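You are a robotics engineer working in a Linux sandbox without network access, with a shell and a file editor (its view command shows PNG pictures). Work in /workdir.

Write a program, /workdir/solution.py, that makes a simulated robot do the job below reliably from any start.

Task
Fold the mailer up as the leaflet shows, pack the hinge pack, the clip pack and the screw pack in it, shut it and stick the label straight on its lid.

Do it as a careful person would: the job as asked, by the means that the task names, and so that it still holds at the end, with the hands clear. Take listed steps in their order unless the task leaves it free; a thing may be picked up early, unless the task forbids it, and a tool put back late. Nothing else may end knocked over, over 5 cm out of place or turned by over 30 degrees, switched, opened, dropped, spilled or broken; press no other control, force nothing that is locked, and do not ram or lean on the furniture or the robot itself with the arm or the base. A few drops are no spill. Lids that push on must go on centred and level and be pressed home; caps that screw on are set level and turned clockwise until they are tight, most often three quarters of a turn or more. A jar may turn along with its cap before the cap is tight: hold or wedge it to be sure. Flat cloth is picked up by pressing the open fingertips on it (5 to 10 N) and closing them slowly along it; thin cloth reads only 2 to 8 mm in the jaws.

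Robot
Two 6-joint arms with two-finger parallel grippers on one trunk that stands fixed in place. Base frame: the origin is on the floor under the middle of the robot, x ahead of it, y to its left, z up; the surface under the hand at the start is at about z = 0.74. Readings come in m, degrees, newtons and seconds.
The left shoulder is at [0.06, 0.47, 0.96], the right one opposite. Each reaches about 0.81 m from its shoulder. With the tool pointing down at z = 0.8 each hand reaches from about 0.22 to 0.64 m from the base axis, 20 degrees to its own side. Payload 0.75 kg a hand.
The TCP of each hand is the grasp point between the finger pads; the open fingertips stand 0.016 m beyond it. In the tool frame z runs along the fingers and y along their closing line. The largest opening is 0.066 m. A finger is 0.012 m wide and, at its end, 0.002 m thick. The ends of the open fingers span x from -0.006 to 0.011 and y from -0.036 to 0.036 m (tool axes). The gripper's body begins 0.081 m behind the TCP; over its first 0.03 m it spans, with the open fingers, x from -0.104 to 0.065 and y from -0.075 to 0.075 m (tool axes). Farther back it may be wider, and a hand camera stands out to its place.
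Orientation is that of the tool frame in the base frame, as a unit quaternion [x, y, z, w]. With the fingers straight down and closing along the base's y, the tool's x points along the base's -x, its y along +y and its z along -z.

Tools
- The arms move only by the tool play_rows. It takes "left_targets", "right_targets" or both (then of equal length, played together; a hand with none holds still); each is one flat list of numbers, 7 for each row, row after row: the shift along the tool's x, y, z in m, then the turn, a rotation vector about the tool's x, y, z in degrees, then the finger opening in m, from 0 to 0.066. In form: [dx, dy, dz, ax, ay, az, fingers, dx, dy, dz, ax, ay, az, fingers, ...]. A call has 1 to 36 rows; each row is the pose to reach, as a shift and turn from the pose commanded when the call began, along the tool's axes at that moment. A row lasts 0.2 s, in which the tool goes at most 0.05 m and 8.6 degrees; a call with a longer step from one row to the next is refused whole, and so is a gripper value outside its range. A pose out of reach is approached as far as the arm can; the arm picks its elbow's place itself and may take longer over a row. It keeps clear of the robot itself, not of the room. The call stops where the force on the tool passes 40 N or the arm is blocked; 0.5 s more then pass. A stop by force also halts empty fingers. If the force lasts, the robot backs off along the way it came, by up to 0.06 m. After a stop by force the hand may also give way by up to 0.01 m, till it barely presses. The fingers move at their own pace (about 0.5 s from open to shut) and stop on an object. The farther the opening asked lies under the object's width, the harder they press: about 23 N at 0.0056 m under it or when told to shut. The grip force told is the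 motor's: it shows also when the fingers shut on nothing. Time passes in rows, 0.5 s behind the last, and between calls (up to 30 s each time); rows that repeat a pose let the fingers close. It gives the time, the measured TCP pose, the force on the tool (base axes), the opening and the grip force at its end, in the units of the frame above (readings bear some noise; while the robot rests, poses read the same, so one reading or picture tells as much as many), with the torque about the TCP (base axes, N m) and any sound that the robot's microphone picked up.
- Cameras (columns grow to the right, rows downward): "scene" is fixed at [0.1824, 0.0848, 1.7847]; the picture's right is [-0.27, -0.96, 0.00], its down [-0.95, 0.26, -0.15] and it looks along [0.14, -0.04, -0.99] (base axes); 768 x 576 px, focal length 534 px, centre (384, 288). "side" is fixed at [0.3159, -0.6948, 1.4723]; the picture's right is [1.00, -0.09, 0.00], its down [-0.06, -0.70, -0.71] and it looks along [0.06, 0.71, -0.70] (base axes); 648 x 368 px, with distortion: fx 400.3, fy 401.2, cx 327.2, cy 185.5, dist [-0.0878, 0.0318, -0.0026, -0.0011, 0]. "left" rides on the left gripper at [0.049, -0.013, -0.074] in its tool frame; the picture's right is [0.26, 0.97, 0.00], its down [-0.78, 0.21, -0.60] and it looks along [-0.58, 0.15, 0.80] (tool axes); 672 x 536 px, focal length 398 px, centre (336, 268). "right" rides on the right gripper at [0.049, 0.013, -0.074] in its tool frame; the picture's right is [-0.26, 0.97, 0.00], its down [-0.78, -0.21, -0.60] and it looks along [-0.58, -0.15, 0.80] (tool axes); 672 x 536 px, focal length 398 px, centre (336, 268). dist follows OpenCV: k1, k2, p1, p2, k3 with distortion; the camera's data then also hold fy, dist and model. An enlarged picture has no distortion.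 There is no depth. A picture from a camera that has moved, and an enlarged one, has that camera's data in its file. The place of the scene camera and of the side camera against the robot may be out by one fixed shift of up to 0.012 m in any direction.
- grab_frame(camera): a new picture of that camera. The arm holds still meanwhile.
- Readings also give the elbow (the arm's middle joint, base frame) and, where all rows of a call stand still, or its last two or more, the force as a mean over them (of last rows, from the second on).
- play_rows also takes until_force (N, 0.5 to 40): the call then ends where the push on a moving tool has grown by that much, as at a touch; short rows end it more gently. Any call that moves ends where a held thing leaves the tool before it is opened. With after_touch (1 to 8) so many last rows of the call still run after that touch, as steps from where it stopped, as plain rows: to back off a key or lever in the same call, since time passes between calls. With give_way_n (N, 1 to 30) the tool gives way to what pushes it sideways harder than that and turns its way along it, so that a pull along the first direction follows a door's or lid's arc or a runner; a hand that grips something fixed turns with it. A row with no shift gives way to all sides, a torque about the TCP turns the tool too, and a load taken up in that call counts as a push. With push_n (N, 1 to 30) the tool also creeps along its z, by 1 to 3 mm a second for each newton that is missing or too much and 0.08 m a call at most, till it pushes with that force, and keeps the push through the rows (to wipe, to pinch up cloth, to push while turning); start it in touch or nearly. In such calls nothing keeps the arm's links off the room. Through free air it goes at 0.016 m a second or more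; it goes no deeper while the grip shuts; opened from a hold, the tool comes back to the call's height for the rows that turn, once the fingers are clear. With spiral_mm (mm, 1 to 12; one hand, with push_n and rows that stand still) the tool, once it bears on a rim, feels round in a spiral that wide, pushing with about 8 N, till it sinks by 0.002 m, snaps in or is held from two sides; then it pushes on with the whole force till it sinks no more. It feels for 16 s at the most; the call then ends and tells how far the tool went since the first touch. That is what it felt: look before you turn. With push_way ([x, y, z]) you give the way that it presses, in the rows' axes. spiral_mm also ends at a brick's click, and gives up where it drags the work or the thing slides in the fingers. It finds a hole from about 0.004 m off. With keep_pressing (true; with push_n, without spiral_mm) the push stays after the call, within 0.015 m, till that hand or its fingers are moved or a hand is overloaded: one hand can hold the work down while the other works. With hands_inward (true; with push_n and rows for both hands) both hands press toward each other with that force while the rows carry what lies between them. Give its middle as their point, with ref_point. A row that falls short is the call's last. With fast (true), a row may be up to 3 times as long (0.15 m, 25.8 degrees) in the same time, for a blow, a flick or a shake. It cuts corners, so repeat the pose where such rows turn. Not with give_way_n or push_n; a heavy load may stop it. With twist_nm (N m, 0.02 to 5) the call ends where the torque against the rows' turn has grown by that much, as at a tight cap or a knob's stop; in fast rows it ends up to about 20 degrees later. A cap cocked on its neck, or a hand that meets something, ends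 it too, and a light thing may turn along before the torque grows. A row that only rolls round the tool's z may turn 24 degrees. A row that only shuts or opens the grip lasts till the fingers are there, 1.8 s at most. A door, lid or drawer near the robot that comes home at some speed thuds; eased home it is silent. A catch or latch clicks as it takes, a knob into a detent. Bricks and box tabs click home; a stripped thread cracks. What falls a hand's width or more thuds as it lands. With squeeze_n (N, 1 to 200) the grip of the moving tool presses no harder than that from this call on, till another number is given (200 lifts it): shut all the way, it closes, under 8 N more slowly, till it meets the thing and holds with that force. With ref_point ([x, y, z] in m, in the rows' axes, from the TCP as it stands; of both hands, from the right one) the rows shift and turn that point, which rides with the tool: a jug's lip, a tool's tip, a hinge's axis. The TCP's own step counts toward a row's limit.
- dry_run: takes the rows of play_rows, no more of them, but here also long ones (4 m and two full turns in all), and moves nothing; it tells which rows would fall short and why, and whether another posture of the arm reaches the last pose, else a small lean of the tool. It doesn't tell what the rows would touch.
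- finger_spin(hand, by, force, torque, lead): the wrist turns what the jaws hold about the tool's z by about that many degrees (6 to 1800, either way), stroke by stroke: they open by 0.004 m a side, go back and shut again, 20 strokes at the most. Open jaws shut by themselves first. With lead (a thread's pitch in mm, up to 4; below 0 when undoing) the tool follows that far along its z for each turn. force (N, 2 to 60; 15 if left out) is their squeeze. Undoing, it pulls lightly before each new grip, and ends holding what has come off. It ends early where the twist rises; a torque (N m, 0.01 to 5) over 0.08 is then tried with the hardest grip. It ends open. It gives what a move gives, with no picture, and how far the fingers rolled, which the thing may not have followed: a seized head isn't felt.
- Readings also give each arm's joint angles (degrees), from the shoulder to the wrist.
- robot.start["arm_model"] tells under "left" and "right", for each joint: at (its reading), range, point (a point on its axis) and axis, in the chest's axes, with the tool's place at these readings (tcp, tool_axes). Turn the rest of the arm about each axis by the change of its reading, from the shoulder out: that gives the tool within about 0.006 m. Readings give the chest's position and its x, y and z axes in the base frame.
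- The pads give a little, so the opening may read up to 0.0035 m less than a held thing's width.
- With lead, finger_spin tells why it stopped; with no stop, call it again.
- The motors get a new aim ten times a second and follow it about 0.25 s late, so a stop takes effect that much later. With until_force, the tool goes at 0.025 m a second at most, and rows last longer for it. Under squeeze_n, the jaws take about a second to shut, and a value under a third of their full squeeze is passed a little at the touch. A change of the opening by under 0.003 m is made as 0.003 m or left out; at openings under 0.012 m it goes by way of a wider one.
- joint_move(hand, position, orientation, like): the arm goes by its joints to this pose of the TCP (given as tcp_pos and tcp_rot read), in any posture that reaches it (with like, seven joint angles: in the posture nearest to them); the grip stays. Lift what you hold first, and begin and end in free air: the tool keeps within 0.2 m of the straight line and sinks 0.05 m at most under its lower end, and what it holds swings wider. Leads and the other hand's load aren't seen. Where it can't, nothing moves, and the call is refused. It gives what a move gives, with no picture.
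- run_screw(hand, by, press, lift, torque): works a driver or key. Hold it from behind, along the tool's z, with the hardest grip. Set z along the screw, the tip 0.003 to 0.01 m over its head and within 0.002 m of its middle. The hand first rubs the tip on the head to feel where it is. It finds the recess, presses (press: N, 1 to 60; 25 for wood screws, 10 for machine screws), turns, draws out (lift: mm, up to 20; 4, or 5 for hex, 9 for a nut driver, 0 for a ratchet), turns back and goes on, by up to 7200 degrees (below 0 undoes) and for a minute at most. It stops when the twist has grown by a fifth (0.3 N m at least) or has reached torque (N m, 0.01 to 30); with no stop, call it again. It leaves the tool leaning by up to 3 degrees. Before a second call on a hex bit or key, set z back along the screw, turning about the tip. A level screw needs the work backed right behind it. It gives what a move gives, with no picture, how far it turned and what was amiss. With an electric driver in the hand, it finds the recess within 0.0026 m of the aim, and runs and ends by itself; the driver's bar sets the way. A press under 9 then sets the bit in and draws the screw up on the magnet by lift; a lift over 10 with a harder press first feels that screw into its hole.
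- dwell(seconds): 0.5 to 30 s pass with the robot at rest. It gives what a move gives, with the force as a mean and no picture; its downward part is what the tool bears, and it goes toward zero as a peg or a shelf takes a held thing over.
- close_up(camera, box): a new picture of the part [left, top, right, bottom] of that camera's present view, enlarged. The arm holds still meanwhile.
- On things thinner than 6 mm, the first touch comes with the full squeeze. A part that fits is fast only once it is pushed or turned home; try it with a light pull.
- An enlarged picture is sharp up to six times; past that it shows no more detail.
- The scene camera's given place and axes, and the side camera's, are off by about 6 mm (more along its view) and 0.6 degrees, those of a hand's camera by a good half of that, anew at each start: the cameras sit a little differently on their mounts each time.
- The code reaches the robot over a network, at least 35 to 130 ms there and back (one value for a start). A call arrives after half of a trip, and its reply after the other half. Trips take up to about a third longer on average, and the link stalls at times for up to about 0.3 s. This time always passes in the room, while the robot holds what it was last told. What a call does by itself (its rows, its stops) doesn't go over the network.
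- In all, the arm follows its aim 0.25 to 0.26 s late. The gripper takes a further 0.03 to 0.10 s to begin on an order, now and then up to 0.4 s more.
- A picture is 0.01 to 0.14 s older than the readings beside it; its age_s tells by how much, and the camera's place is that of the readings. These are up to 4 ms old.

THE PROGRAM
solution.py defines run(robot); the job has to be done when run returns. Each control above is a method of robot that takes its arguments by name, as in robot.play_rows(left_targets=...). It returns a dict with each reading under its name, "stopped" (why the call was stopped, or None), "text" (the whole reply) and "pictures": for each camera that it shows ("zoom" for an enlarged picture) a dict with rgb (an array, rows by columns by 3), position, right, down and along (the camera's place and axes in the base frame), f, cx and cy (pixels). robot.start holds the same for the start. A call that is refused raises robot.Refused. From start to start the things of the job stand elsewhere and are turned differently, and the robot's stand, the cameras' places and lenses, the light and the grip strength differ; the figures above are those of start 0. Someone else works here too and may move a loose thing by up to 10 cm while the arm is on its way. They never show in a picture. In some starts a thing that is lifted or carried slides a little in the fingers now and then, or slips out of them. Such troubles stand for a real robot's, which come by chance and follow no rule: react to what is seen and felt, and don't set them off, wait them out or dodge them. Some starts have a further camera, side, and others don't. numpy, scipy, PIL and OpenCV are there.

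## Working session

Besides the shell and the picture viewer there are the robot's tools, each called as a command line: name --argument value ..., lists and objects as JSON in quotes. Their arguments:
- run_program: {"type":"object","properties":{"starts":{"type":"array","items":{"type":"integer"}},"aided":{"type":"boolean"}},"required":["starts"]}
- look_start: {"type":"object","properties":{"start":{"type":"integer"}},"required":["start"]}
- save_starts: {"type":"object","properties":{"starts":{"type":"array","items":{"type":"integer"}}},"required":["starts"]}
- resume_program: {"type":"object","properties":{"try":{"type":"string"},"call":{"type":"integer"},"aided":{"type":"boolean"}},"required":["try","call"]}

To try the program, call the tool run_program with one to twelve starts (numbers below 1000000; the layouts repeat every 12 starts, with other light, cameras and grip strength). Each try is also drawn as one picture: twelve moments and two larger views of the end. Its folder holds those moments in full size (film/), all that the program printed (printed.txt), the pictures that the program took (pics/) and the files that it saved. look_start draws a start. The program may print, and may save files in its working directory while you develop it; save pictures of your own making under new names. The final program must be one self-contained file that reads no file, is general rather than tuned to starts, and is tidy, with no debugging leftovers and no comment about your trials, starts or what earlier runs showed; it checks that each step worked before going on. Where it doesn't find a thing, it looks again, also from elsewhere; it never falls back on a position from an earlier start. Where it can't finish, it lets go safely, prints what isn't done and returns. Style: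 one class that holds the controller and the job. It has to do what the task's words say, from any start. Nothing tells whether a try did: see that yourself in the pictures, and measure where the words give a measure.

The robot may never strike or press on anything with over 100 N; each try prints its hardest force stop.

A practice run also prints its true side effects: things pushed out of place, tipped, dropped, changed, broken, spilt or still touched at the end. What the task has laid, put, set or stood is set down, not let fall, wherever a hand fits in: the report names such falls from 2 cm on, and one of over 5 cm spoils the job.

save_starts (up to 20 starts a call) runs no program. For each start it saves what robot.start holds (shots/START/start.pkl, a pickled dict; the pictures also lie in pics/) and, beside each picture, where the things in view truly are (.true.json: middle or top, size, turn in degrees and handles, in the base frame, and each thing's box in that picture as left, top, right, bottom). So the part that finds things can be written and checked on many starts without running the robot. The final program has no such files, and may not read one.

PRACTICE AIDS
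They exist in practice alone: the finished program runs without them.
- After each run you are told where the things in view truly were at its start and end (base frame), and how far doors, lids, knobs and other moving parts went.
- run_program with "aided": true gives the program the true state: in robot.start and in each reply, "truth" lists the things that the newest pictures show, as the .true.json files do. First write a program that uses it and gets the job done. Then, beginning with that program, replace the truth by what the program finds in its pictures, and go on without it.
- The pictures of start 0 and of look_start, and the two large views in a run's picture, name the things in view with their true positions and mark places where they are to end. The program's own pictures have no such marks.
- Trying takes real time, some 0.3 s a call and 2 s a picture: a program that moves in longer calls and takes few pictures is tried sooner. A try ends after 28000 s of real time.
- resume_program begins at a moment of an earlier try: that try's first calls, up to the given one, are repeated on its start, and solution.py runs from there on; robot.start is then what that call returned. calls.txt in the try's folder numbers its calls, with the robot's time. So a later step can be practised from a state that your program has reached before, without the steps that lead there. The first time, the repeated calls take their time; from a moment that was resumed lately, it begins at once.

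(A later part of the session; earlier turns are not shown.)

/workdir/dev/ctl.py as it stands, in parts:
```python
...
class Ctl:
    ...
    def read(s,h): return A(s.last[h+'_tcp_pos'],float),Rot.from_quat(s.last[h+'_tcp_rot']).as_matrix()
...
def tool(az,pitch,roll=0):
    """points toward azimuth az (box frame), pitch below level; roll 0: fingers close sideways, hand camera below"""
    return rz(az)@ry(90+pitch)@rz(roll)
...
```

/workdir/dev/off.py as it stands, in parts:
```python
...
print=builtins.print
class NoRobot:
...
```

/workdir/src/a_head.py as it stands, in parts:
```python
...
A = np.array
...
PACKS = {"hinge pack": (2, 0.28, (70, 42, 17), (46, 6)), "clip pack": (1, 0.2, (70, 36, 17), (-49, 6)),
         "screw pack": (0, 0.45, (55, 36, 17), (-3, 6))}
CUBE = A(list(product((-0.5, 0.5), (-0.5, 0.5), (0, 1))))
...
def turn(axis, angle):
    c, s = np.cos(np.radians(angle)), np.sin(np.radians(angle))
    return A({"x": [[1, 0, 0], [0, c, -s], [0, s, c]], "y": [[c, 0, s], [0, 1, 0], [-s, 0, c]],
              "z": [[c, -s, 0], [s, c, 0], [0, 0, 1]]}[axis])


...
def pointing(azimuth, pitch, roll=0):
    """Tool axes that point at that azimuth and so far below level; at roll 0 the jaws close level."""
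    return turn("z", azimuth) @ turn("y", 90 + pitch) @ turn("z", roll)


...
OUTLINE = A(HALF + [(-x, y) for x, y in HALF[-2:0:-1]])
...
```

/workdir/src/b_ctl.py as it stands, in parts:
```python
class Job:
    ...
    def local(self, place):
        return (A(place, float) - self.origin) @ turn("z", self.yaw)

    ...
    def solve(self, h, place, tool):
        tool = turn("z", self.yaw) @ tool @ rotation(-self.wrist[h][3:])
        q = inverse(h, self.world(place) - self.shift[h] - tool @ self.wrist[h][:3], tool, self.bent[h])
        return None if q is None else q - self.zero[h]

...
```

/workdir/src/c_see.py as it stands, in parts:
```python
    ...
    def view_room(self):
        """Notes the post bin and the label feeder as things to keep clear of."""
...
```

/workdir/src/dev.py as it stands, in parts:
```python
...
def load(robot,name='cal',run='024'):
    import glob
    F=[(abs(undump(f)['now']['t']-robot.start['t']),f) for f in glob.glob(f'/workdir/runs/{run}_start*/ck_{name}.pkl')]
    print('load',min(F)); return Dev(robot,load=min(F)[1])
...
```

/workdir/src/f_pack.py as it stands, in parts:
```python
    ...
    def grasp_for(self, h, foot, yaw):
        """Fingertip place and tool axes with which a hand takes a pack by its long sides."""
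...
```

```bash
cd /workdir && cat src/g_shut.py src/h_label.py; cat tmp/t_lab.py; cat dev/off.py dev/vfit.py; ls dev; cat dev/e25.py dev/e27.py dev/e28.py dev/e31.py
```

```text
    # ------------------------------------------------------------------ the lid
    def hold_wall(self, h):
        """Holds the tray down by the top of its side wall, clear of the lid's way."""
        self.press(16, inward=[-1.2 * SIDE[h], 0, 0], **{h: posed(h, (93, -24, 58), 180, 41, -90)})

    def crease_wing(self, h, angle):
        """Pushes a wing over while the other hand, astride the front wall, presses on the floor."""
        holder, stops = OTHER[h], []
        for y, z, pitch in ((-62, 85, 72), (-61, 28, 75), (-65, 13, 86), (-66, 3, 90)):
            place, tool = posed(holder, (0, y, z), 90, pitch, 82)
            stops.append((place, turn("y", 7 * SIDE[holder]) @ tool, 56))
        self.fly(**{holder: stops[0]})
        self.settle(holder, within=3)
        self.go(holder, *stops[1:3], step=15)
        self.settle(holder, within=1.5)
        self.go(holder, stops[3], (None, None, None, -22 * UP), step=6)
        self.ang('held')
        self.push_over(h, ("wing", SIDE[h]), WING, angle, 14, 7)
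        self.go(holder, (None, None, None, 0 * UP), *stops[2::-1], step=15)

    def crease_tuck(self, h, angle):
        """Clamps the tuck flap by its corner and turns it about its crease."""
        def stop(angle, opening, back=0):
            axes, shift, _ = panels({**self.folds, "tuck": angle})["tuck"]
            place, tool = posed(h, (52, 238, 1.5), 208, 0, -90)
            return axes @ (place - back * tool[:, 2]) + shift, axes @ tool, opening

        start, rest = self.folds["tuck"], SET * angle
        self.fly(**{h: stop(start, 36, 60)})
        self.go(h, stop(start, 36), step=20)
        self.settle(h, within=1.5)
        self.go(h, stop(start, 0), (None,), squeeze_n=12)
        self.ang('clamped')
        self.go(h, *[(*stop(a, 0), [0, 0.8, 0]) for a in np.linspace(start, angle, 20)[1:]])
        self.call("dwell", seconds=4)
        self.snap('tuck', at=(0, 30, 120))
        self.go(h, *[(*stop(a, 0), 0 * UP) for a in np.linspace(angle, rest, 8)[1:]])
        self.go(h, stop(rest, 26), (None,), stop(rest, 26, 60))
        self.folds["tuck"] = rest

    def shut_stops(self, h, keys):
        stops = []
        for lid, y, pitch, opening, push_y, push_z in keys:
            tool = turn("y", 14 * SIDE[h]) @ pointing(90, pitch, -90 * SIDE[h])
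            far = spot({"back": 91, "lid": lid - 1}, "lid", -8 * SIDE[h], y, 0)
            stops.append((far - opening / 2 * tool[:, 1] * np.sign(tool[1, 1]), tool, opening, A([0, push_y, push_z])))
        return stops

    def pinch_stop(self, h, lid, tuck, lean=0):
        """The stop at which the fingertips hold lid and tuck flap at these angles."""
        folds = {"back": 91, "lid": lid - 1, "tuck": tuck}
        _, y, z = spot(folds, "lid", 0, 176, 0) - spot(folds, "tuck", 0, 252, 0)
        pitch = 90 - np.degrees(np.arctan2(z, y)) + lean
        return self.shut_stops(h, [(lid, 176, pitch, min(66, np.hypot(y, z)), -0.2, -0.3 - (lid - 46) / 12)])[0]

    def shut_lid(self, h):
        """Tips the lid forward, pinches the tuck flap in as it nears the front wall and presses the lid home."""
        if self.folds["lid"] < 35:
            stops = self.shut_stops(h, TIP_LID)
            self.fly(**{h: (stops[0][0] + 55 * UP, *stops[0][1:3])})
            self.go(h, stops[0], step=20)
            self.go(h, *stops[1:], step=8)
            self.call("dwell", seconds=8)
        self.go(h, *self.shut_stops(h, STRADDLE), step=12)
        self.ang('rest'); self.check('tipped')
        for tuck in (72, 82, 91, 100, 108, 115, 122):
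            place, tool, opening, push = self.pinch_stop(h, 47, tuck)
            self.go(h, (place, tool, None, push), (place, tool, opening), squeeze_n=20)
            self.ang((tuck, round(opening)))
        lean = 0
        for lid, tuck in ((54, 122), (61, 122), (66, 120), (70, 116)):
            ahead = self.lag(h) @ turn("x", lid) @ [0, -1, 0]
            print('ahead', ahead)
            self.go(h, self.pinch_stop(h, lid, tuck, lean), step=5)
            self.ang((lid, tuck))
        stops = self.shut_stops(h, PRESS_LID)
        self.go(h, *stops[:2], step=5)
        self.ang()
        self.go(h, *stops[2:], step=5)
        self.call("dwell", seconds=8)
        self.ang('shut')
        self.release(h, up=50)
        self.folds.update(lid=90.0, tuck=88.0)

    # ------------------------------------------------------------------ the label
    def seek_label(self, view):
        """Where a scene view best shows a white label on a dark feeder, as a label pose."""
        colours, grid = self.plan_view(view, self.table + FEEDER_HEIGHT, 2.5)
        white = np.log(cv2.morphologyEx(colours.min(2), cv2.MORPH_CLOSE, np.ones((5, 5), np.uint8)) + 15)
        white = cv2.copyMakeBorder(white, *[45] * 4, cv2.BORDER_REPLICATE)
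        offsets, best = np.moveaxis(np.mgrid[-45:46, -45:46], 0, -1) * 2.5, (-np.inf,)
        for yaw in range(0, 360, 5):
            x, y = np.moveaxis(offsets @ turn("z", yaw)[:2, :2], -1, 0)
            label = (abs(x) < 28) & (abs(y) < 41)
            parts = (x > 33) & (x < 55) & (abs(y - 25) < 38), (x < -33) & (x > -55) & (abs(y - 25) < 38), (abs(x) < 50) & (abs(y - 68) < 22)
            light, *dark = (cv2.matchTemplate(white, np.float32(part / part.sum()), cv2.TM_CCORR) for part in (label, *parts))
            _, score, _, (j, i) = cv2.minMaxLoc(light - np.max(dark, 0))
            best = max(best, (score, *grid[i, j], yaw))
        self.cost = best[0]
        return A([*best[1:3], self.table + FEEDER_HEIGHT, wrap(best[3]), 0, 0])

    @staticmethod
    def label_axes(pose):
        return turn("z", pose[3]) @ turn("x", -pose[4]) @ turn("y", pose[5])

    def fit_label(self, view, guess, spread, start=-50):
        """Fits the label's pose (base place, yaw, dip, roll) to its outline from `start` along it on; None if it isn't there."""
        scale = view.f / norm(guess[:3] - view.place)
        white = np.log(cv2.morphologyEx(view.soft[..., 2], cv2.MORPH_CLOSE, np.ones((2 * int(1.5 * scale) + 3,) * 2, np.uint8)) + 15)
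        rim, out = LABEL_RIM[LABEL_RIM[:, 1] > start], LABEL_OUT[LABEL_RIM[:, 1] > start]

        def misfit(pose):
            error = ((view.pixel(pose[:3] + rim @ self.label_axes(pose).T) - at) * normal).sum(1)[fall > 0.1]
            return np.r_[np.arcsinh(error / (reach / 6)), (pose - guess) / spread]

        pose = guess
        for reach in np.maximum(3, scale * A([14, 10, 5, 2, 1])):
            axes = self.label_axes(pose)
            at, normal, fall = view.edges(white, pose[:3] + rim @ axes.T, np.cross(UP, out) @ axes.T, out @ axes.T, reach)
            pose = least_squares(misfit, pose, max_nfev=20).x
        self.cost = (abs(misfit(pose)[:-6]) < 1.7).sum() / len(rim)
        return pose if (abs(misfit(pose)[:-6]) < 1.7).sum() > 0.55 * len(rim) else None

    def take_label(self, h):
        """Grips the label by the end that stands out over its feeder and peels it off."""
        def grasp(pose, y, z, opening=None):
            axes = turn("z", pose[3] - self.yaw)
            return self.local(pose[:3]) + axes @ [0, y, z], axes @ pointing(90, 28, 90), opening

        pose = self.seek_label(self.scene_view())
        pose = self.fit_label(self.scene_view(pose[:3], 260), pose, A([8, 8, 0.5, 8, 0.5, 0.5]))
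        if pose is None:
            raise Trouble("the label is not on its feeder")
        print('label', pose, self.cost)
        self.rebend(h, -1)
        self.fly(**{h: grasp(pose, -55, 38, 66)})
        self.settle(h, within=2)
        pose = self.fit_label(self.hand_view(h), pose, A([8, 8, 8, 3, 3, 3]))
        if pose is None:
            raise Trouble("the hand's camera does not show the label")
        print('label', pose, self.cost)
        self.go(h, grasp(pose, -56, 13, 30), step=12)
        self.settle(h, within=1.5)
        self.go(h, grasp(pose, -29, 2), step=7)
        self.settle(h, within=1.2)
        self.go(h, (None, None, 0), (None,), (None,), squeeze_n=15)
        self.go(h, *[grasp(pose, y, z) for y, z in ((-26, 12), (-20, 30), (-13, 60), (-13, 95))], step=6)

    def aim_label(self, h):
        """Holds the label over its place on the lid, steering by the scene camera."""
        place, yaw, bias = LABEL_PLACE + [0, -16, 50], 0, np.zeros(3)
        self.fly(**{h: (place + 30 * UP, pointing(90, 28, 90))})
        for _ in range(5):
            self.go(h, (place, pointing(90 + yaw, 28, 90)), step=12)
            self.settle(h)
            self.fit(self.scene_view(self.world([0, 0, 30]), 420))
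            tip, tool = self.pose(h)
            guess = np.r_[self.world(tip + 23 * tool[:, 2] - 2.5 * UP) + bias, self.yaw + yaw, 35, 0]
            pose = self.fit_label(self.scene_view(guess[:3], 240), guess, A([8, 8, 1, 5, 1, 1]), -12)
            if pose is None:
                raise Trouble("the label is not in the fingers")
            far = self.local(pose[:3] + 42.5 * self.label_axes(pose)[:, 1])
            miss, askew = (LABEL_PLACE + [0, 41, 0] - far) * [1, 1, 0], wrap(self.yaw - pose[3])
            print('aim', pose, self.cost, miss, askew); self.ang()
            if norm(miss) < 2 and abs(askew) < 0.8:
                return
            bias += pose[:3] - guess[:3]
            place, yaw = (far + miss + turn("z", askew) @ (tip - far)) * [1, 1, 0] + place * UP, yaw + askew
        if norm(miss) > 4 or abs(askew) > 2:
            raise Trouble("the label cannot be held over its place")

    def lay_label(self, h):
        """Lays the label down from its far edge on; the other hand holds it there while the finger is drawn out."""
        over = self.aim(h)[0] * [1, 1, 0] + LABEL_PLACE * UP
        self.go(h, *[(over + [0, y, z],) for y, z in ((0, 37), (-4, 30), (-8.5, 21), (-11, 12), (-12, 6))], step=3)
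        self.press(8, **{OTHER[h]: (LABEL_PLACE + [0, 18, 3], pointing(90 + 90 * SIDE[OTHER[h]], 62))})
        self.go(h, (None, None, 7), (None,), (over + [0, -22, 8],), step=3)
        self.go(h, (over + [0, -50, 13],), step=5)
        self.go(h, (over + [0, -60, 70],), step=15)
        self.release(OTHER[h], up=70)

    def dab_label(self, h):
        """Presses the label down all over; rubbing would shift the mailer."""
        tool = pointing(90, 84)
        self.fly(**{h: (LABEL_PLACE + [0, 34, 30], tool, 0)})
        for opening, places in ((0, (34, 11, -11, -34)), (44, (-35, -12, 12, 35))):
            for y in places:
                above = LABEL_PLACE + [0, y, 12]
                self.go(h, (above, tool, opening), (None,), step=12)
                self.settle(h, within=2.5)
                self.go(h, (above - 12 * UP,), (None, None, None, -11 * UP), *[(None,)] * 5, (None, None, None, 0 * UP), (above,), step=6)
        self.go(h, (above + 50 * UP,))

    def labelled(self):
        """Whether the label lies straight on the lid, clear of its edges."""
        guess = np.r_[self.world(LABEL_PLACE), self.yaw, 0, 0]
        pose = self.fit_label(self.scene_view(guess[:3], 240), guess, A([8, 8, 0.5, 5, 1, 1]))
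        print('labelled', None if pose is None else (self.local(pose[:3]), wrap(pose[3] - self.yaw)), self.cost)
        return pose is not None and abs(wrap(pose[3] - self.yaw)) < 4 and abs(self.local(pose[:3])[1] - LABEL_PLACE[1]) < 9

exec(open('/workdir/dev/off.py').read())
import json
for k in range(12):
    j=Job(NoRobot(k)); t=time.time(); p=j.seek_label(j.scene); c=j.cost
    T=json.load(open(glob.glob(f'/workdir/shots/{k}/pics/*scene.true.json')[0])); T=T if isinstance(T,list) else T.get('things',T)
    L=[o for o in T if o['name']=='label'][0]
    q=j.fit_label(j.scene,p,A([8, 8, 0.5, 8, 0.5, 0.5]))
    j.scene_view=lambda *a: j.scene; j.view_room(); B=j.room[len(ROOM)+81:]
    print(k,round(time.time()-t,1),round(c,2),p[:4],None if q is None else q[:4],round(j.cost,2),L['centre'],L['yaw'],len(B),B.min(0)[:2] if len(B) else '',B.max(0)[:2] if len(B) else '')
# offline helper: exec the sources
import glob,sys,os,builtins
src=''.join(open(f).read() for f in sorted(glob.glob('/workdir/src/[a-y]_*.py')))+open('/workdir/src/dev.py').read()
exec(compile(src,'solution','exec'),globals())
print=builtins.print
class NoRobot:
    def __init__(s,n): s.start=pickle.load(open(f'/workdir/shots/{n%12}/start.pkl','rb'))
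# usage: vfit.py glob  -- refit gallery pictures
exec(open('/workdir/dev/geo.py').read())
import glob,time
def overlay(j,v,crop=True):
    st={**j.folds,'x':j.origin[0],'y':j.origin[1],'yaw':j.yaw}; im=j.sketch(v,st); o=v.rgb[:,:,::-1].copy()
    e=cv2.morphologyEx((im>0).astype(np.uint8),cv2.MORPH_GRADIENT,np.ones((2,2),np.uint8))>0
    o[e]=(o[e]*.3+A([0,180,0])).astype(np.uint8); o[im==2]=(o[im==2]*.6+A([100,0,100])).astype(np.uint8); return o
if __name__=='__main__':
  ims=[]
  for f in [f for g in sys.argv[1:] for f in sorted(glob.glob('/workdir/runs/'+g))]:
    d=undump(f); J.origin,J.yaw,J.folds,J.table=d['origin'],d['yaw'],dict(d['folds']),d['table']; t=time.time()
    q=J.fit(d['view'],d.get('doubt',('back',)))
    m=d['T']['mailer']
    print(f[14:],f'{time.time()-t:.1f}s q={q:.3f}',(J.origin-1000*A(m['centre']))[:2].round(1),round(J.yaw-m['yaw'],1),' '.join(f"{nm(k)}={a:.0f}({d['true'].get(k,np.nan):.0f})" for k,a in J.folds.items() if abs(a)>.9 or abs(d['true'].get(k,0))>1.5))
    ims.append(cv2.resize(overlay(J,d['view']),(640,480),interpolation=cv2.INTER_AREA))
  sheet(ims[-4:],2)
base.py
cal11.py
calan.py
calan2.py
calx.py
chk1.py
chk2.py
ctl.py
design_survey.py
dp.py
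dry.py
e1.py
e10.py
e11.py
e12.py
e13.py
e14.py
e15.py
e16.py
e17.py
e18.py
e19.py
e2.py
e20.py
e21.py
e22.py
e23.py
e24.py
e25.py
e26.py
e27.py
e28.py
e29.py
e3.py
e30.py
e31.py
e32.py
e33.py
e34.py
e35.py
e4.py
e5.py
e6.py
e7.py
e8.py
e9.py
fing.py
fr.py
geo.py
kin.py
kp.py
mont.py
off.py
old_swivel.py
sim.py
vfit.py
vis.py
def main(robot):
    j=load(robot,'left','061'); s=j
    j.folds.update({(n,1):-20 for n in EARS})
    j.bring(380,40); j.look(); j.check('moved')
    j.hold_end('left'); j.ang('held')
    for n in EARS: j.fold_ear('right',n,149); j.ang(n)
    j.check('ears')
    j.raise_side('right'); j.ang('rest'); j.check('raised')
    j.roll_side('right'); j.ang('rolled'); j.lock_side('right')
    j.release('left',up=80)
    j.look(); j.check('right')
def main(robot):
    j=load(robot,'right','064'); s=self=j; h='left'
    v=j.scene_view(A([430,300,j.table]),720); j.keep('packs',v)
    j.ang()
    P={n:j.find_pack(v,n) for n in PACKS}
    for n,p in P.items(): print(n,p,p[0][:2]-1000*A(j.T[n]['centre'][:2]),wrap(p[1]-j.T[n]['yaw'],180))
    for n in PACKS:
        j.trace=1
        size=j.take_pack(h,n,*P[n][:2]); j.snap('took',cams=('left',))
        j.put_pack(h,n,size); j.trace=0; j.snap('put',cams=('left',))
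        t=j.T[n]; print('   -->',n,j.local(1000*A(t['centre'])),t['yaw']-j.yaw,t['tilt'])
    v=j.look()
    for n in PACKS:
        p=j.find_pack(v,n); t=j.T[n]; print(n,j.local(p[0]),p[1]-j.yaw,p[2],j.cost,'true',j.local(1000*A(t['centre'])),t['yaw']-j.yaw)
    j.check('packed')
def main(robot):
    j=load(robot,'tuck','069'); s=self=j
    j.trace=1; j.crease_wing('left',160); j.trace=0; j.look(); j.check('wingL')
    j.trace=1; j.crease_wing('right',160); j.trace=0; j.look(); j.check('wingR')
def main(robot):
    j=load(robot,'wingR','070'); s=self=j; h='left'
    j.hold_wall('right'); j.trace=1
    j.snap('held',cams=('side',),at=(93,-24,58),size=120)
    j.shut_lid('left'); j.ang('let go')
    j.snap('held2',cams=('side','right'),at=(93,-24,58),size=120)
    j.go('right',(None,None,None,0*UP),(None,None,10),(None,)); j.ang()
    j.go('right',(j.aim('right')[0]+[5,0,20],)); j.snap('up',cams=('side',),at=(93,-24,58),size=120)
    j.go('right',(j.aim('right')[0]+[15,0,20],)); j.ang()
    j.look(); j.snap('end',cams=('side',)); j.check('shut')
```

```bash
cd /workdir && python3 - <<'E'
import re
p='src/h_label.py'; s=open(p).read()
s=s.replace("""            _, score, _, (j, i) = cv2.minMaxLoc(light - np.max(dark, 0))
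""","""            _, score, _, (j, i) = cv2.minMaxLoc(light - np.max(dark, 0), near)
""")
s=s.replace("""        offsets, best = np.moveaxis(np.mgrid[-45:46, -45:46], 0, -1) * 2.5, (-np.inf,)
""","""        near = np.uint8((abs(grid - [470, -380]) < [190, 200]).all(-1))     # within the right hand's reach
        offsets, best = np.moveaxis(np.mgrid[-45:46, -45:46], 0, -1) * 2.5, (-np.inf,)
""")
open(p,'w').write(s)
E
python3 tmp/t_lab.py; cat dev/geo.py | head -40; ls runs/*/g*.pkl | wc -l
```

```text
0 1.3 0.8 [ 457.5 -355.   815.   -80. ] [ 456.22 -354.25  815.3   -79.23] 0.8 [0.462, -0.352, 0.815] -79.0 296 [646. 338.] [786. 548.]
1 1.3 0.84 [ 452.5 -330.   815.  -115. ] [ 447.42 -327.81  815.1  -116.87] 0.84 [0.438, -0.335, 0.815] -117.0 166 [716. 352.] [786. 576.]
2 1.3 0.8 [ 357.5 -342.5  815.   -85. ] [ 356.88 -342.6   815.27  -82.87] 0.8 [0.368, -0.345, 0.815] -82.0 302 [646. 338.] [786. 548.]
3 1.3 0.95 [ 515. -350.  815.  -95.] [ 513.13 -349.73  815.35  -95.47] 0.95 [0.515, -0.35, 0.815] -95.0 172 [716. 394.] [786. 604.]
4 1.3 0.83 [ 515.  -392.5  815.   -90. ] [ 512.49 -392.08  815.14  -88.77] 0.83 [0.499, -0.4, 0.815] -89.0 378 [618. 366.] [786. 576.]
5 1.4 0.57 [ 630.  -562.5  815.   155. ] None 0.57 [0.528, -0.341, 0.815] -76.0 102 [702. 478.] [786. 618.]
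6 1.4 0.79 [ 475.  -362.5  815.   -55. ] [ 473.18 -365.32  815.42  -56.33] 0.79 [0.46, -0.365, 0.815] -56.0 138 [730. 394.] [786. 604.]
7 1.4 0.96 [ 455.  -412.5  815.  -115. ] [ 452.37 -412.18  815.32 -115.52] 0.96 [0.457, -0.408, 0.815] -115.0 182 [702. 282.] [786. 492.]
8 1.4 0.51 [ 285. -550.  815.  140.] None 0.51 [0.396, -0.329, 0.815] -90.0 158 [716. 366.] [786. 576.]
9 1.4 1.04 [ 550.  -417.5  815.  -115. ] [ 547.21 -417.32  815.41 -113.14] 1.04 [0.536, -0.411, 0.815] -113.0 268 [674. 296.] [786. 506.]
10 1.4 0.8 [ 425.  -332.5  815.  -100. ] [ 422.58 -331.54  815.16  -98.88] 0.8 [0.432, -0.352, 0.815] -99.0 198 [702. 408.] [786. 618.]
11 1.4 0.98 [ 445.  -422.5  815.   -70. ] [ 444.47 -423.73  815.37  -66.26] 0.98 [0.455, -0.428, 0.815] -66.0 160 [730. 352.] [786. 576.]
exec(open('/workdir/dev/off.py').read())
from scipy.spatial import cKDTree
HAND_HULL=HAND
from functools import lru_cache
def boxpts(x,y,z,d=7):
    g=[np.linspace(a,b,max(2,int(abs(b-a)/d)+1)) for a,b in (x,y,z)]
    P=np.stack(np.meshgrid(*g,indexing='ij'),-1); m=np.ones(P.shape[:3],bool); m[1:-1,1:-1,1:-1]=False
    return P[m]
BODY={'rail':boxpts((-35,20),(-76,76),(-97,-125)),'cam':boxpts((30,64),(-24,24),(-82,-112)),'d405':np.vstack([boxpts((-104,-60),(-22,22),(-97,-150)),boxpts((-115,-30),(-22,22),(-125,-160))]),
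      'body':boxpts((-38,38),(-32,32),(-125,-250),10)}
@lru_cache(None)
def cloud(op):
    c=Job.finger_points(op,np.r_[0,1.5,3:90:3]); c[...,1]=c[...,1].clip(-op/2-36,op/2+36); c[...,0]=c[...,0].clip(-32,20)
    P=[];L=[]
    for k,nm in ((0,'f-'),(1,'f+')):
        for u in (0,.25,.5,.75,1):
            for v in (0,.25,.5,.75,1):
                if u in (0,1) or v in (0,1):
                    p=(c[:,k,0,0]*(1-u)+c[:,k,1,0]*u)*(1-v)+(c[:,k,0,1]*(1-u)+c[:,k,1,1]*u)*v
                    P.append(p); L+=[f'{nm}{-z:.0f}' for z in p[:,2]]
    for n,p in BODY.items(): P.append(p); L+=[n]*len(p)
    return np.vstack(P),A(L)
def polydist(p,poly):
    a=poly; b=np.roll(poly,-1,0); d=b-a; ok=norm(d)>1e-6; a,d,b=a[ok],d[ok],b[ok]
    r=p[:,None]-a; t=((r*d).sum(-1)/(d*d).sum(-1)).clip(0,1); dist=norm(r-t[...,None]*d).min(1)
    cross=((a[:,1]>p[:,None,1])!=(b[:,1]>p[:,None,1]))&(p[:,None,0]<a[:,0]+d[:,0]*(p[:,None,1]-a[:,1])/(d[:,1]+1e-12))
    return np.where(cross.sum(1)%2==1,0,dist)
def nm(k): return k if isinstance(k,str) else k[0].replace(' ear','E')+'LR'[k[1]>0]
def clear(j,h,place,tool,op,folds,skip=6,other=None,lim=14):
    """clearances below lim; finger points within skip of the tip ignored"""
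    P,L=cloud(round(op)); keep=-P[:,2]>=skip; L=L[keep]; P=P[keep]@tool.T+place; out={}
    def note(n,d):
        i=d.argmin()
        if d[i]<lim: out[n]=(round(float(d[i]),1),str(L[i]))
    for k,(ax,sh,poly) in panels(folds).items():
        q=(P-sh)@ax; near=abs(q[:,2]-1.5)<lim+2
        if ax[2,2]>.9999 and abs(sh[2])<.01: continue
        d=np.full(len(P),99.)
        if near.any(): d[near]=np.hypot(polydist(q[near,:2],poly),q[near,2]-1.5)-1.5
        note(nm(k),d)
45
```

```bash
cd /workdir && sed -n 40,100p dev/geo.py; sed -i 's/^if __name__/J.hidden=lambda v: np.zeros(v.rgb.shape[:2],np.uint8)\nif __name__/' dev/vfit.py; timeout 550 python3 dev/vfit.py '0[5-9]*/g*.pkl' 2>&1 | cut -c1-260
```

```text
        note(nm(k),d)
    note('table',P[:,2]+np.where(np.char.startswith(L,'f'),lim-1,-3))
    W=j.world(P)
    note('stand',np.hypot((W[:,0]-180).clip(0),(W[:,2]-833).clip(0)))
    note('leaflet',(615+(W[:,2]-740)*.45-W[:,0])*.9+(abs(W[:,1])-260).clip(0))
    note('feeder',np.sqrt((W[:,1]+266).clip(0)**2+(W[:,2]-818).clip(0)**2+(325-W[:,0]).clip(0)**2))
    note('packs',np.hypot((175-W[:,1]).clip(0),(W[:,2]-757).clip(0))+2)
    if other is not None:
        Q=cloud(round(other[2]))[0]@other[1].T+other[0]; note('hand',cKDTree(Q).query(P)[0]-15)
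    q=j.solve(h,A(place,float),tool)
    if q is None: out['REACH']=(-99,'')
    else:
        m=np.minimum(q-JOINT_MIN,JOINT_MAX-q); m[2]=q[2]-22; 
        if m.min()<8: out['joint']=(round(float(m.min()),1),int(m.argmin()))
        if abs(q[4])<15: out['sing']=(round(abs(q[4])),'')
    return out,q
def draw(j,hands,folds,eye=(300,-500,400),at=(0,20,50),f=900,size=(520,420)):
    eye=A(eye,float); z=A(at)-eye; z/=norm(z); x=np.cross(z,[0,1e-3,1]); x/=norm(x); R=np.c_[x,np.cross(z,x),z]
    pr=lambda P:(lambda q:(q[:,:2]/q[:,2:]*f+A(size)/2,q[:,2]))((P-eye)@R)
    im=np.full((size[1],size[0],3),235,np.uint8); items=[]
    for k,(ax,sh,poly) in panels(folds).items():
        u,d=pr(np.c_[poly,np.full(len(poly),1.5)]@ax.T+sh); s=.6+.4*abs(ax[:,2]@[.3,-.5,.8])
        items.append((d.mean()+(1e3 if ax[2,2]>.999 else 0),u,(110*s,170*s,220*s)))
    for place,tool,op in hands:
        P,L=cloud(round(op)); G=A([l[:2] for l in L])
        for g in set(G):
            u,d=pr(P[G==g]@tool.T+place); items.append((d.mean(),cv2.convexHull(u.astype(np.float32))[:,0],(90,90,90) if g[0]=='f' else (170,150,150)))
    for d,u,c in sorted(items,key=lambda t:-t[0]):
        u=np.round(u).astype(np.int32); o=im.copy(); cv2.fillPoly(o,[u],c); im=cv2.addWeighted(o,.8,im,.2,0); cv2.polylines(im,[u],True,(0,0,0),1,cv2.LINE_AA)
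    return im
def sheet(ims,cols=3,path='/workdir/tmp/a.png'):
    ims=ims+[ims[0]*0]*(-len(ims)%cols); cv2.imwrite(path,np.vstack([np.hstack(ims[i:i+cols]) for i in range(0,len(ims),cols)]))
J=Job(NoRobot(0)); J.origin=A([335,-20,740.]); J.yaw=-90.
050_start4/g01_front.pkl 0.8s q=0.956 [-3.  -5.2] -0.7 front=84(nan) back=77(nan) lid=-2(nan) tuck=4(nan) frontEL=1(-1) frontER=-1(-1) backER=-1(nan) wingL=18(13) wingR=3(0) topL=-1(0) innerR=-1(0)
050_start4/g04_ears.pkl 1.2s q=0.774 [-4.1 -4.8] -0.7 front=76(nan) back=69(nan) lid=-2(nan) tuck=5(nan) frontEL=90(nan) frontER=-1(-1) backEL=92(nan) backER=-1(-1) wingL=18(13) wingR=5(0) outerR=1(0) topR=-3(0) innerL=1(-0) innerR=-1(0)
050_start4/g10_side.pkl 0.3s q=0.694 [-4.9 -4.9] -0.6 front=76(nan) back=70(nan) tuck=2(nan) frontEL=90(nan) frontER=10(-1) backEL=101(nan) backER=-2(-1) wingL=17(13) wingR=3(0) outerL=90(nan) outerR=4(0) topL=90(31) topR=-3(0) innerL=90(58) innerR=-2(0)
053_start4/g01_back_wingL.pkl 1.0s q=0.949 [-2.6 -4.3] -1.2 front=2(nan) back=48(nan) wingL=13(nan)
053_start4/g02_look.pkl 0.3s q=0.929 [-2.6 -5.1] -0.9 front=2(nan) back=46(nan) wingL=13(nan)
053_start4/g03_front.pkl 0.7s q=0.947 [-3.  -5.1] -0.6 front=85(nan) back=45(nan) wingL=13(nan)
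053_start4/g04_back.pkl 0.7s q=0.963 [-3.1 -5.1] -1.1 front=85(nan) back=81(nan) wingL=13(11)
054_start4/g03_look.pkl 0.3s q=0.819 [-2.5 -5.3] -1.2 front=83(nan) back=81(nan) frontEL=88(nan) backEL=88(nan) wingL=13(11) outerL=90(nan) topL=90(40) innerL=90(62)
055_start4/g01_look.pkl 0.4s q=0.819 [-3.2 -5.6] -0.9 front=83(nan) back=81(nan) frontEL=88(nan) backEL=88(nan) wingL=13(11) outerL=90(nan) topL=90(40) innerL=90(65)
056_start4/g01_look.pkl 0.5s q=0.817 [-3.  -5.4] -0.9 front=83(nan) back=81(nan) frontEL=88(nan) backEL=88(nan) wingL=13(11) outerL=90(nan) topL=90(40) innerL=90(59)
057_start4/g01_front.pkl 0.7s q=0.940 [-2.3 -5.2] -0.5 front=92(nan) back=45(nan) frontEL=-26(-27) frontER=-26(-27) wingL=13(nan)
057_start4/g02_back.pkl 0.8s q=0.874 [-2.8 -4.8] -0.2 front=92(nan) back=88(nan) frontEL=-26(-27) frontER=-26(-27) backEL=-24(nan) backER=-24(nan) wingL=13(11)
059_start4/g03_look.pkl 0.3s q=0.786 [-3.  -5.2] -0.6 front=90(nan) back=86(nan) frontEL=89(nan) frontER=-20(-27) backEL=89(nan) backER=-20(-12) wingL=13(10) outerL=90(nan) topL=90(57) innerL=90(35)
060_start4/g01_look.pkl 0.3s q=0.951 [-3.1 -4.8] -0.4 front=90(nan) back=85(nan) frontEL=89(90) frontER=-20(-27) backEL=89(nan) backER=-20(-12) wingL=13(10) outerL=90(nan) topL=90(76) innerL=90(nan)
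061_start4/g01_look.pkl 0.3s q=0.943 [-2.8 -5. ] -0.6 front=90(nan) back=87(nan) frontEL=89(90) frontER=-20(-27) backEL=89(nan) backER=-20(-12) wingL=13(10) outerL=90(nan) topL=90(80) innerL=90(nan)
062_start4/g01_look.pkl 0.3s q=0.930 [-2.3 -4.7] -0.4 front=90(nan) back=88(nan) frontEL=89(90) frontER=-20(nan) backEL=89(90) backER=-20(nan) wingL=13(10) outerL=90(90) topL=90(80) innerL=90(99)
064_start4/g01_look.pkl 0.3s q=0.971 [-1.8 -4.6] -0.5 front=91(nan) back=89(nan) frontEL=89(90) frontER=90(nan) backEL=89(90) backER=90(nan) wingL=13(10) outerL=90(90) outerR=90(nan) topL=90(81) topR=90(80) innerL=90(98) innerR=90(nan)
065_start4/g01_packs.pkl 0.3s q=0.857 [-1.9 -4.5] -0.5 front=91(nan) back=89(nan) frontEL=89(90) frontER=90(nan) backEL=89(90) backER=90(nan) wingL=13(10) outerL=90(90) outerR=90(nan) topL=90(81) topR=90(80) innerL=90(98) innerR=90(nan)
065_start4/g08_look.pkl 0.3s q=0.963 [-2.5 -4.5] -0.4 front=91(nan) back=89(nan) frontEL=89(90) frontER=90(nan) backEL=89(90) backER=90(nan) wingL=13(10) outerL=90(90) outerR=90(nan) topL=90(81) topR=90(80) innerL=90(98) innerR=90(nan)
068_start4/g05_look.pkl 0.3s q=0.703 [ 0.1 -2.5] 1.0 front=91(90) back=90(nan) tuck=70(8) frontEL=89(nan) frontER=90(nan) backEL=89(nan) backER=90(nan) wingL=97(8) wingR=97(6) outerL=90(90) outerR=90(90) topL=90(81) topR=90(94) innerL=90(98) innerR=90(nan)
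069_start4/g03_lid.pkl 0.7s q=0.966 [-1.8 -5.1] -1.0 front=91(nan) back=89(nan) tuck=70(66) frontEL=89(90) frontER=90(nan) backEL=89(nan) backER=90(nan) wingL=13(10) outerL=90(90) outerR=90(nan) topL=90(81) topR=90(82) innerL=90(98) innerR=90(nan)
070_start4/g01_look.pkl 0.3s q=0.987 [-1.8 -5.3] -0.9 front=91(nan) back=89(nan) tuck=70(66) frontEL=89(90) frontER=90(nan) backEL=89(nan) backER=90(nan) wingL=96(86) outerL=90(90) outerR=90(90) topL=90(81) topR=90(82) innerL=90(98) innerR=90(97)
070_start4/g02_look.pkl 0.3s q=0.954 [-2.2 -4.9] -0.9 front=91(nan) back=88(nan) tuck=70(66) frontEL=89(90) frontER=90(nan) backEL=89(nan) backER=90(nan) wingL=96(86) wingR=96(89) outerL=90(90) outerR=90(nan) topL=90(81) topR=90(82) innerL=90(98) innerR=90(nan
072_start4/g06_look.pkl 0.3s q=0.496 [16.1 -4.1] -0.9 front=95(nan) back=89(nan) lid=90(10) tuck=88(63) frontEL=89(90) frontER=90(nan) backEL=89(nan) backER=90(nan) wingL=96(86) wingR=96(89) outerL=90(90) outerR=90(nan) topL=90(81) topR=90(82) innerL=90(98) in
073_start4/g06_look.pkl 0.4s q=0.992 [-1.9 -4.4] -0.5 front=90(89) back=91(nan) lid=90(84) tuck=88(95) frontEL=89(90) frontER=90(90) backEL=89(nan) backER=90(nan) wingL=96(89) wingR=96(nan) outerL=90(90) outerR=90(90) topL=90(81) topR=90(84) innerL=90(98) inne
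074_start4/g04_look.pkl 0.3s q=0.082 [-16.5  60.8] -17.0 front=91(89) back=95(nan) lid=90(91) tuck=88(88) frontEL=89(nan) frontER=90(90) backEL=89(nan) backER=90(nan) wingL=96(nan) wingR=96(89) outerL=90(90) outerR=90(90) topL=90(81) topR=90(81) innerL=90(nan)
075_start4/g02_look.pkl 0.2s q=0.000 [128.8 191.1] -162.9 front=91(90) back=88(91) lid=90(50) tuck=88(58) frontEL=89(nan) frontER=90(nan) backEL=89(nan) backER=90(nan) wingL=96(88) wingR=96(89) outerL=90(nan) outerR=90(90) topL=90(82) topR=90(82) innerL=90(nan
076_start4/g04_look.pkl 0.3s q=0.981 [-2.6 -4.7] -0.8 front=91(89) back=91(nan) lid=90(91) tuck=88(88) frontEL=89(90) frontER=90(nan) backEL=89(nan) backER=90(nan) wingL=96(89) wingR=96(nan) outerL=90(90) outerR=90(90) topL=90(81) topR=90(86) innerL=90(98) inn
080_start4/g02_hover.pkl 0.3s q=0.579 [-2.3 -4.7] -0.9 front=91(89) back=91(91) lid=90(91) tuck=88(88) frontEL=89(90) frontER=90(90) backEL=89(nan) backER=90(nan) wingL=96(89) wingR=96(89) outerL=90(90) outerR=90(90) topL=90(81) topR=90(86) innerL=90(98) inner
```

```bash
cd /workdir && cat > tmp/t_pk.py <<'E'
exec(open('/workdir/dev/off.py').read())
import json
ims=[]
for k in range(12):
    j=Job(NoRobot(k))
    T=json.load(open(glob.glob(f'/workdir/shots/{k}/pics/*scene.true.json')[0])); T=T if isinstance(T,list) else T.get('things',T)
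    T={o['name']:o for o in T}
    j.scene_view=lambda *a: j.scene; j.view_room()
    j.origin=A([380,40,740.]); j.yaw=-90
    j.folds={k:90. for k in j.folds}; j.folds.update({'lid':0,'tuck':0,('wing',-1):13,('wing',1):0})
    j.goal['right']=j.solve('right',j.local([300,-400,970]),pointing(55+90,75))
    s=f'{k} mailer {T["mailer"]["centre"][:2]} {T["mailer"]["yaw"]} '
    im=np.full((400,330,3),255,np.uint8); P=lambda p:np.round(np.c_[(650-p[:,1])/2,(820-p[:,0])/2]).astype(np.int32)
    for p in P(j.room): cv2.circle(im,tuple(map(int,p)),1,(0,0,0))
    cv2.polylines(im,[P(A([380,-15])+OUTLINE@turn('z',-90)[:2,:2].T)],True,(0,120,200))
    cv2.polylines(im,[P(1000*A(T['mailer']['centre'][:2])+OUTLINE@turn('z',T['mailer']['yaw'])[:2,:2].T)],True,(160,160,160))
    for n in PACKS:
        if n not in T: s+=f'| {n} hidden'; continue
        c=1000*A(T[n]['centre']); c[2]=740; C=(CUBE*PACKS[n][2])@turn('z',T[n]['yaw']).T+c
        try: pl,tool=j.grasp_for('left',c,T[n]['yaw']); g=round(np.degrees(np.arcsin(-tool[2,2])))
        except Trouble: g=None
        col=[0,0,0]; col[2-PACKS[n][0]]=255
        cv2.fillConvexPoly(im,cv2.convexHull(P(C)),col)
        s+=f'| {n[:2]} {c[:2].round()} {T[n]["yaw"]} ymin={C[:,1].min():.0f} g={g}'
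    cv2.putText(im,str(k),(5,20),0,.7,(0,0,0)); ims.append(im); print(s)
cv2.imwrite('tmp/a.png',np.vstack([np.hstack(ims[i:i+4]) for i in (0,4,8)]))
E
python3 tmp/t_pk.py
```

```text
0 mailer [0.317, 0.055] -78.0 | hi [272. 342.] -142.0 ymin=304 g=72| cl [572. 273.] -105.0 ymin=235 g=60| sc [392. 307.] 17.0 ymin=282 g=72
1 mailer [0.378, -0.066] -108.0 | hi [285. 295.] 98.0 ymin=257 g=72| cl [409. 444.] 17.0 ymin=417 g=72| sc [445. 286.] 161.0 ymin=260 g=72
2 mailer [0.362, 0.025] -60.0 | hi [578. 421.] 56.0 ymin=380 g=72| cl [495. 289.] 142.0 ymin=253 g=72| sc [389. 270.] 108.0 ymin=238 g=81
3 mailer [0.374, 0.008] -57.0 | hi [638. 410.] 112.0 ymin=370 g=72| cl [365. 407.] 64.0 ymin=368 g=72| sc [530. 456.] 45.0 ymin=424 g=72
4 mailer [0.445, 0.052] 132.0 | hi [326. 297.] 48.0 ymin=257 g=72| cl [466. 257.] -32.0 ymin=223 g=72| sc [520. 369.] -151.0 ymin=340 g=72
5 mailer [0.425, -0.042] 75.0 | hi [348. 477.] 92.0 ymin=441 g=72| cl [490. 266.] -87.0 ymin=230 g=72| sc [505. 356.] -62.0 ymin=323 g=72
6 mailer [0.508, 0.098] 86.0 | hi [343. 304.] 1.0 ymin=282 g=72| cl [611. 440.] -79.0 ymin=402 g=72| sc [447. 422.] -105.0 ymin=391 g=72
7 mailer [0.354, -0.072] -92.0 | hi [525. 358.] 7.0 ymin=333 g=72| cl [441. 270.] 37.0 ymin=235 g=72| sc [287. 274.] -92.0 ymin=246 g=72
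8 mailer [0.362, 0.045] -106.0 | hi [403. 446.] 23.0 ymin=413 g=72| cl [505. 281.] -174.0 ymin=259 g=72| sc [555. 214.] 92.0 ymin=186 g=81
9 mailer [0.315, -0.093] -113.0 | hi [574. 249.] 100.0 ymin=211 g=60| cl [352. 274.] 154.0 ymin=242 g=72| sc [239. 280.] -44.0 ymin=248 g=72
10 mailer [0.409, -0.11] 58.0 | hi [450. 251.] -151.0 ymin=216 g=72| cl [342. 339.] -58.0 ymin=300 g=72| sc [627. 353.] -71.0 ymin=321 g=72
11 mailer [0.342, 0.01] -81.0 | hi [405. 233.] 148.0 ymin=197 g=90| cl [309. 279.] -5.0 ymin=258 g=72| sc [574. 427.] 124.0 ymin=394 g=72
```

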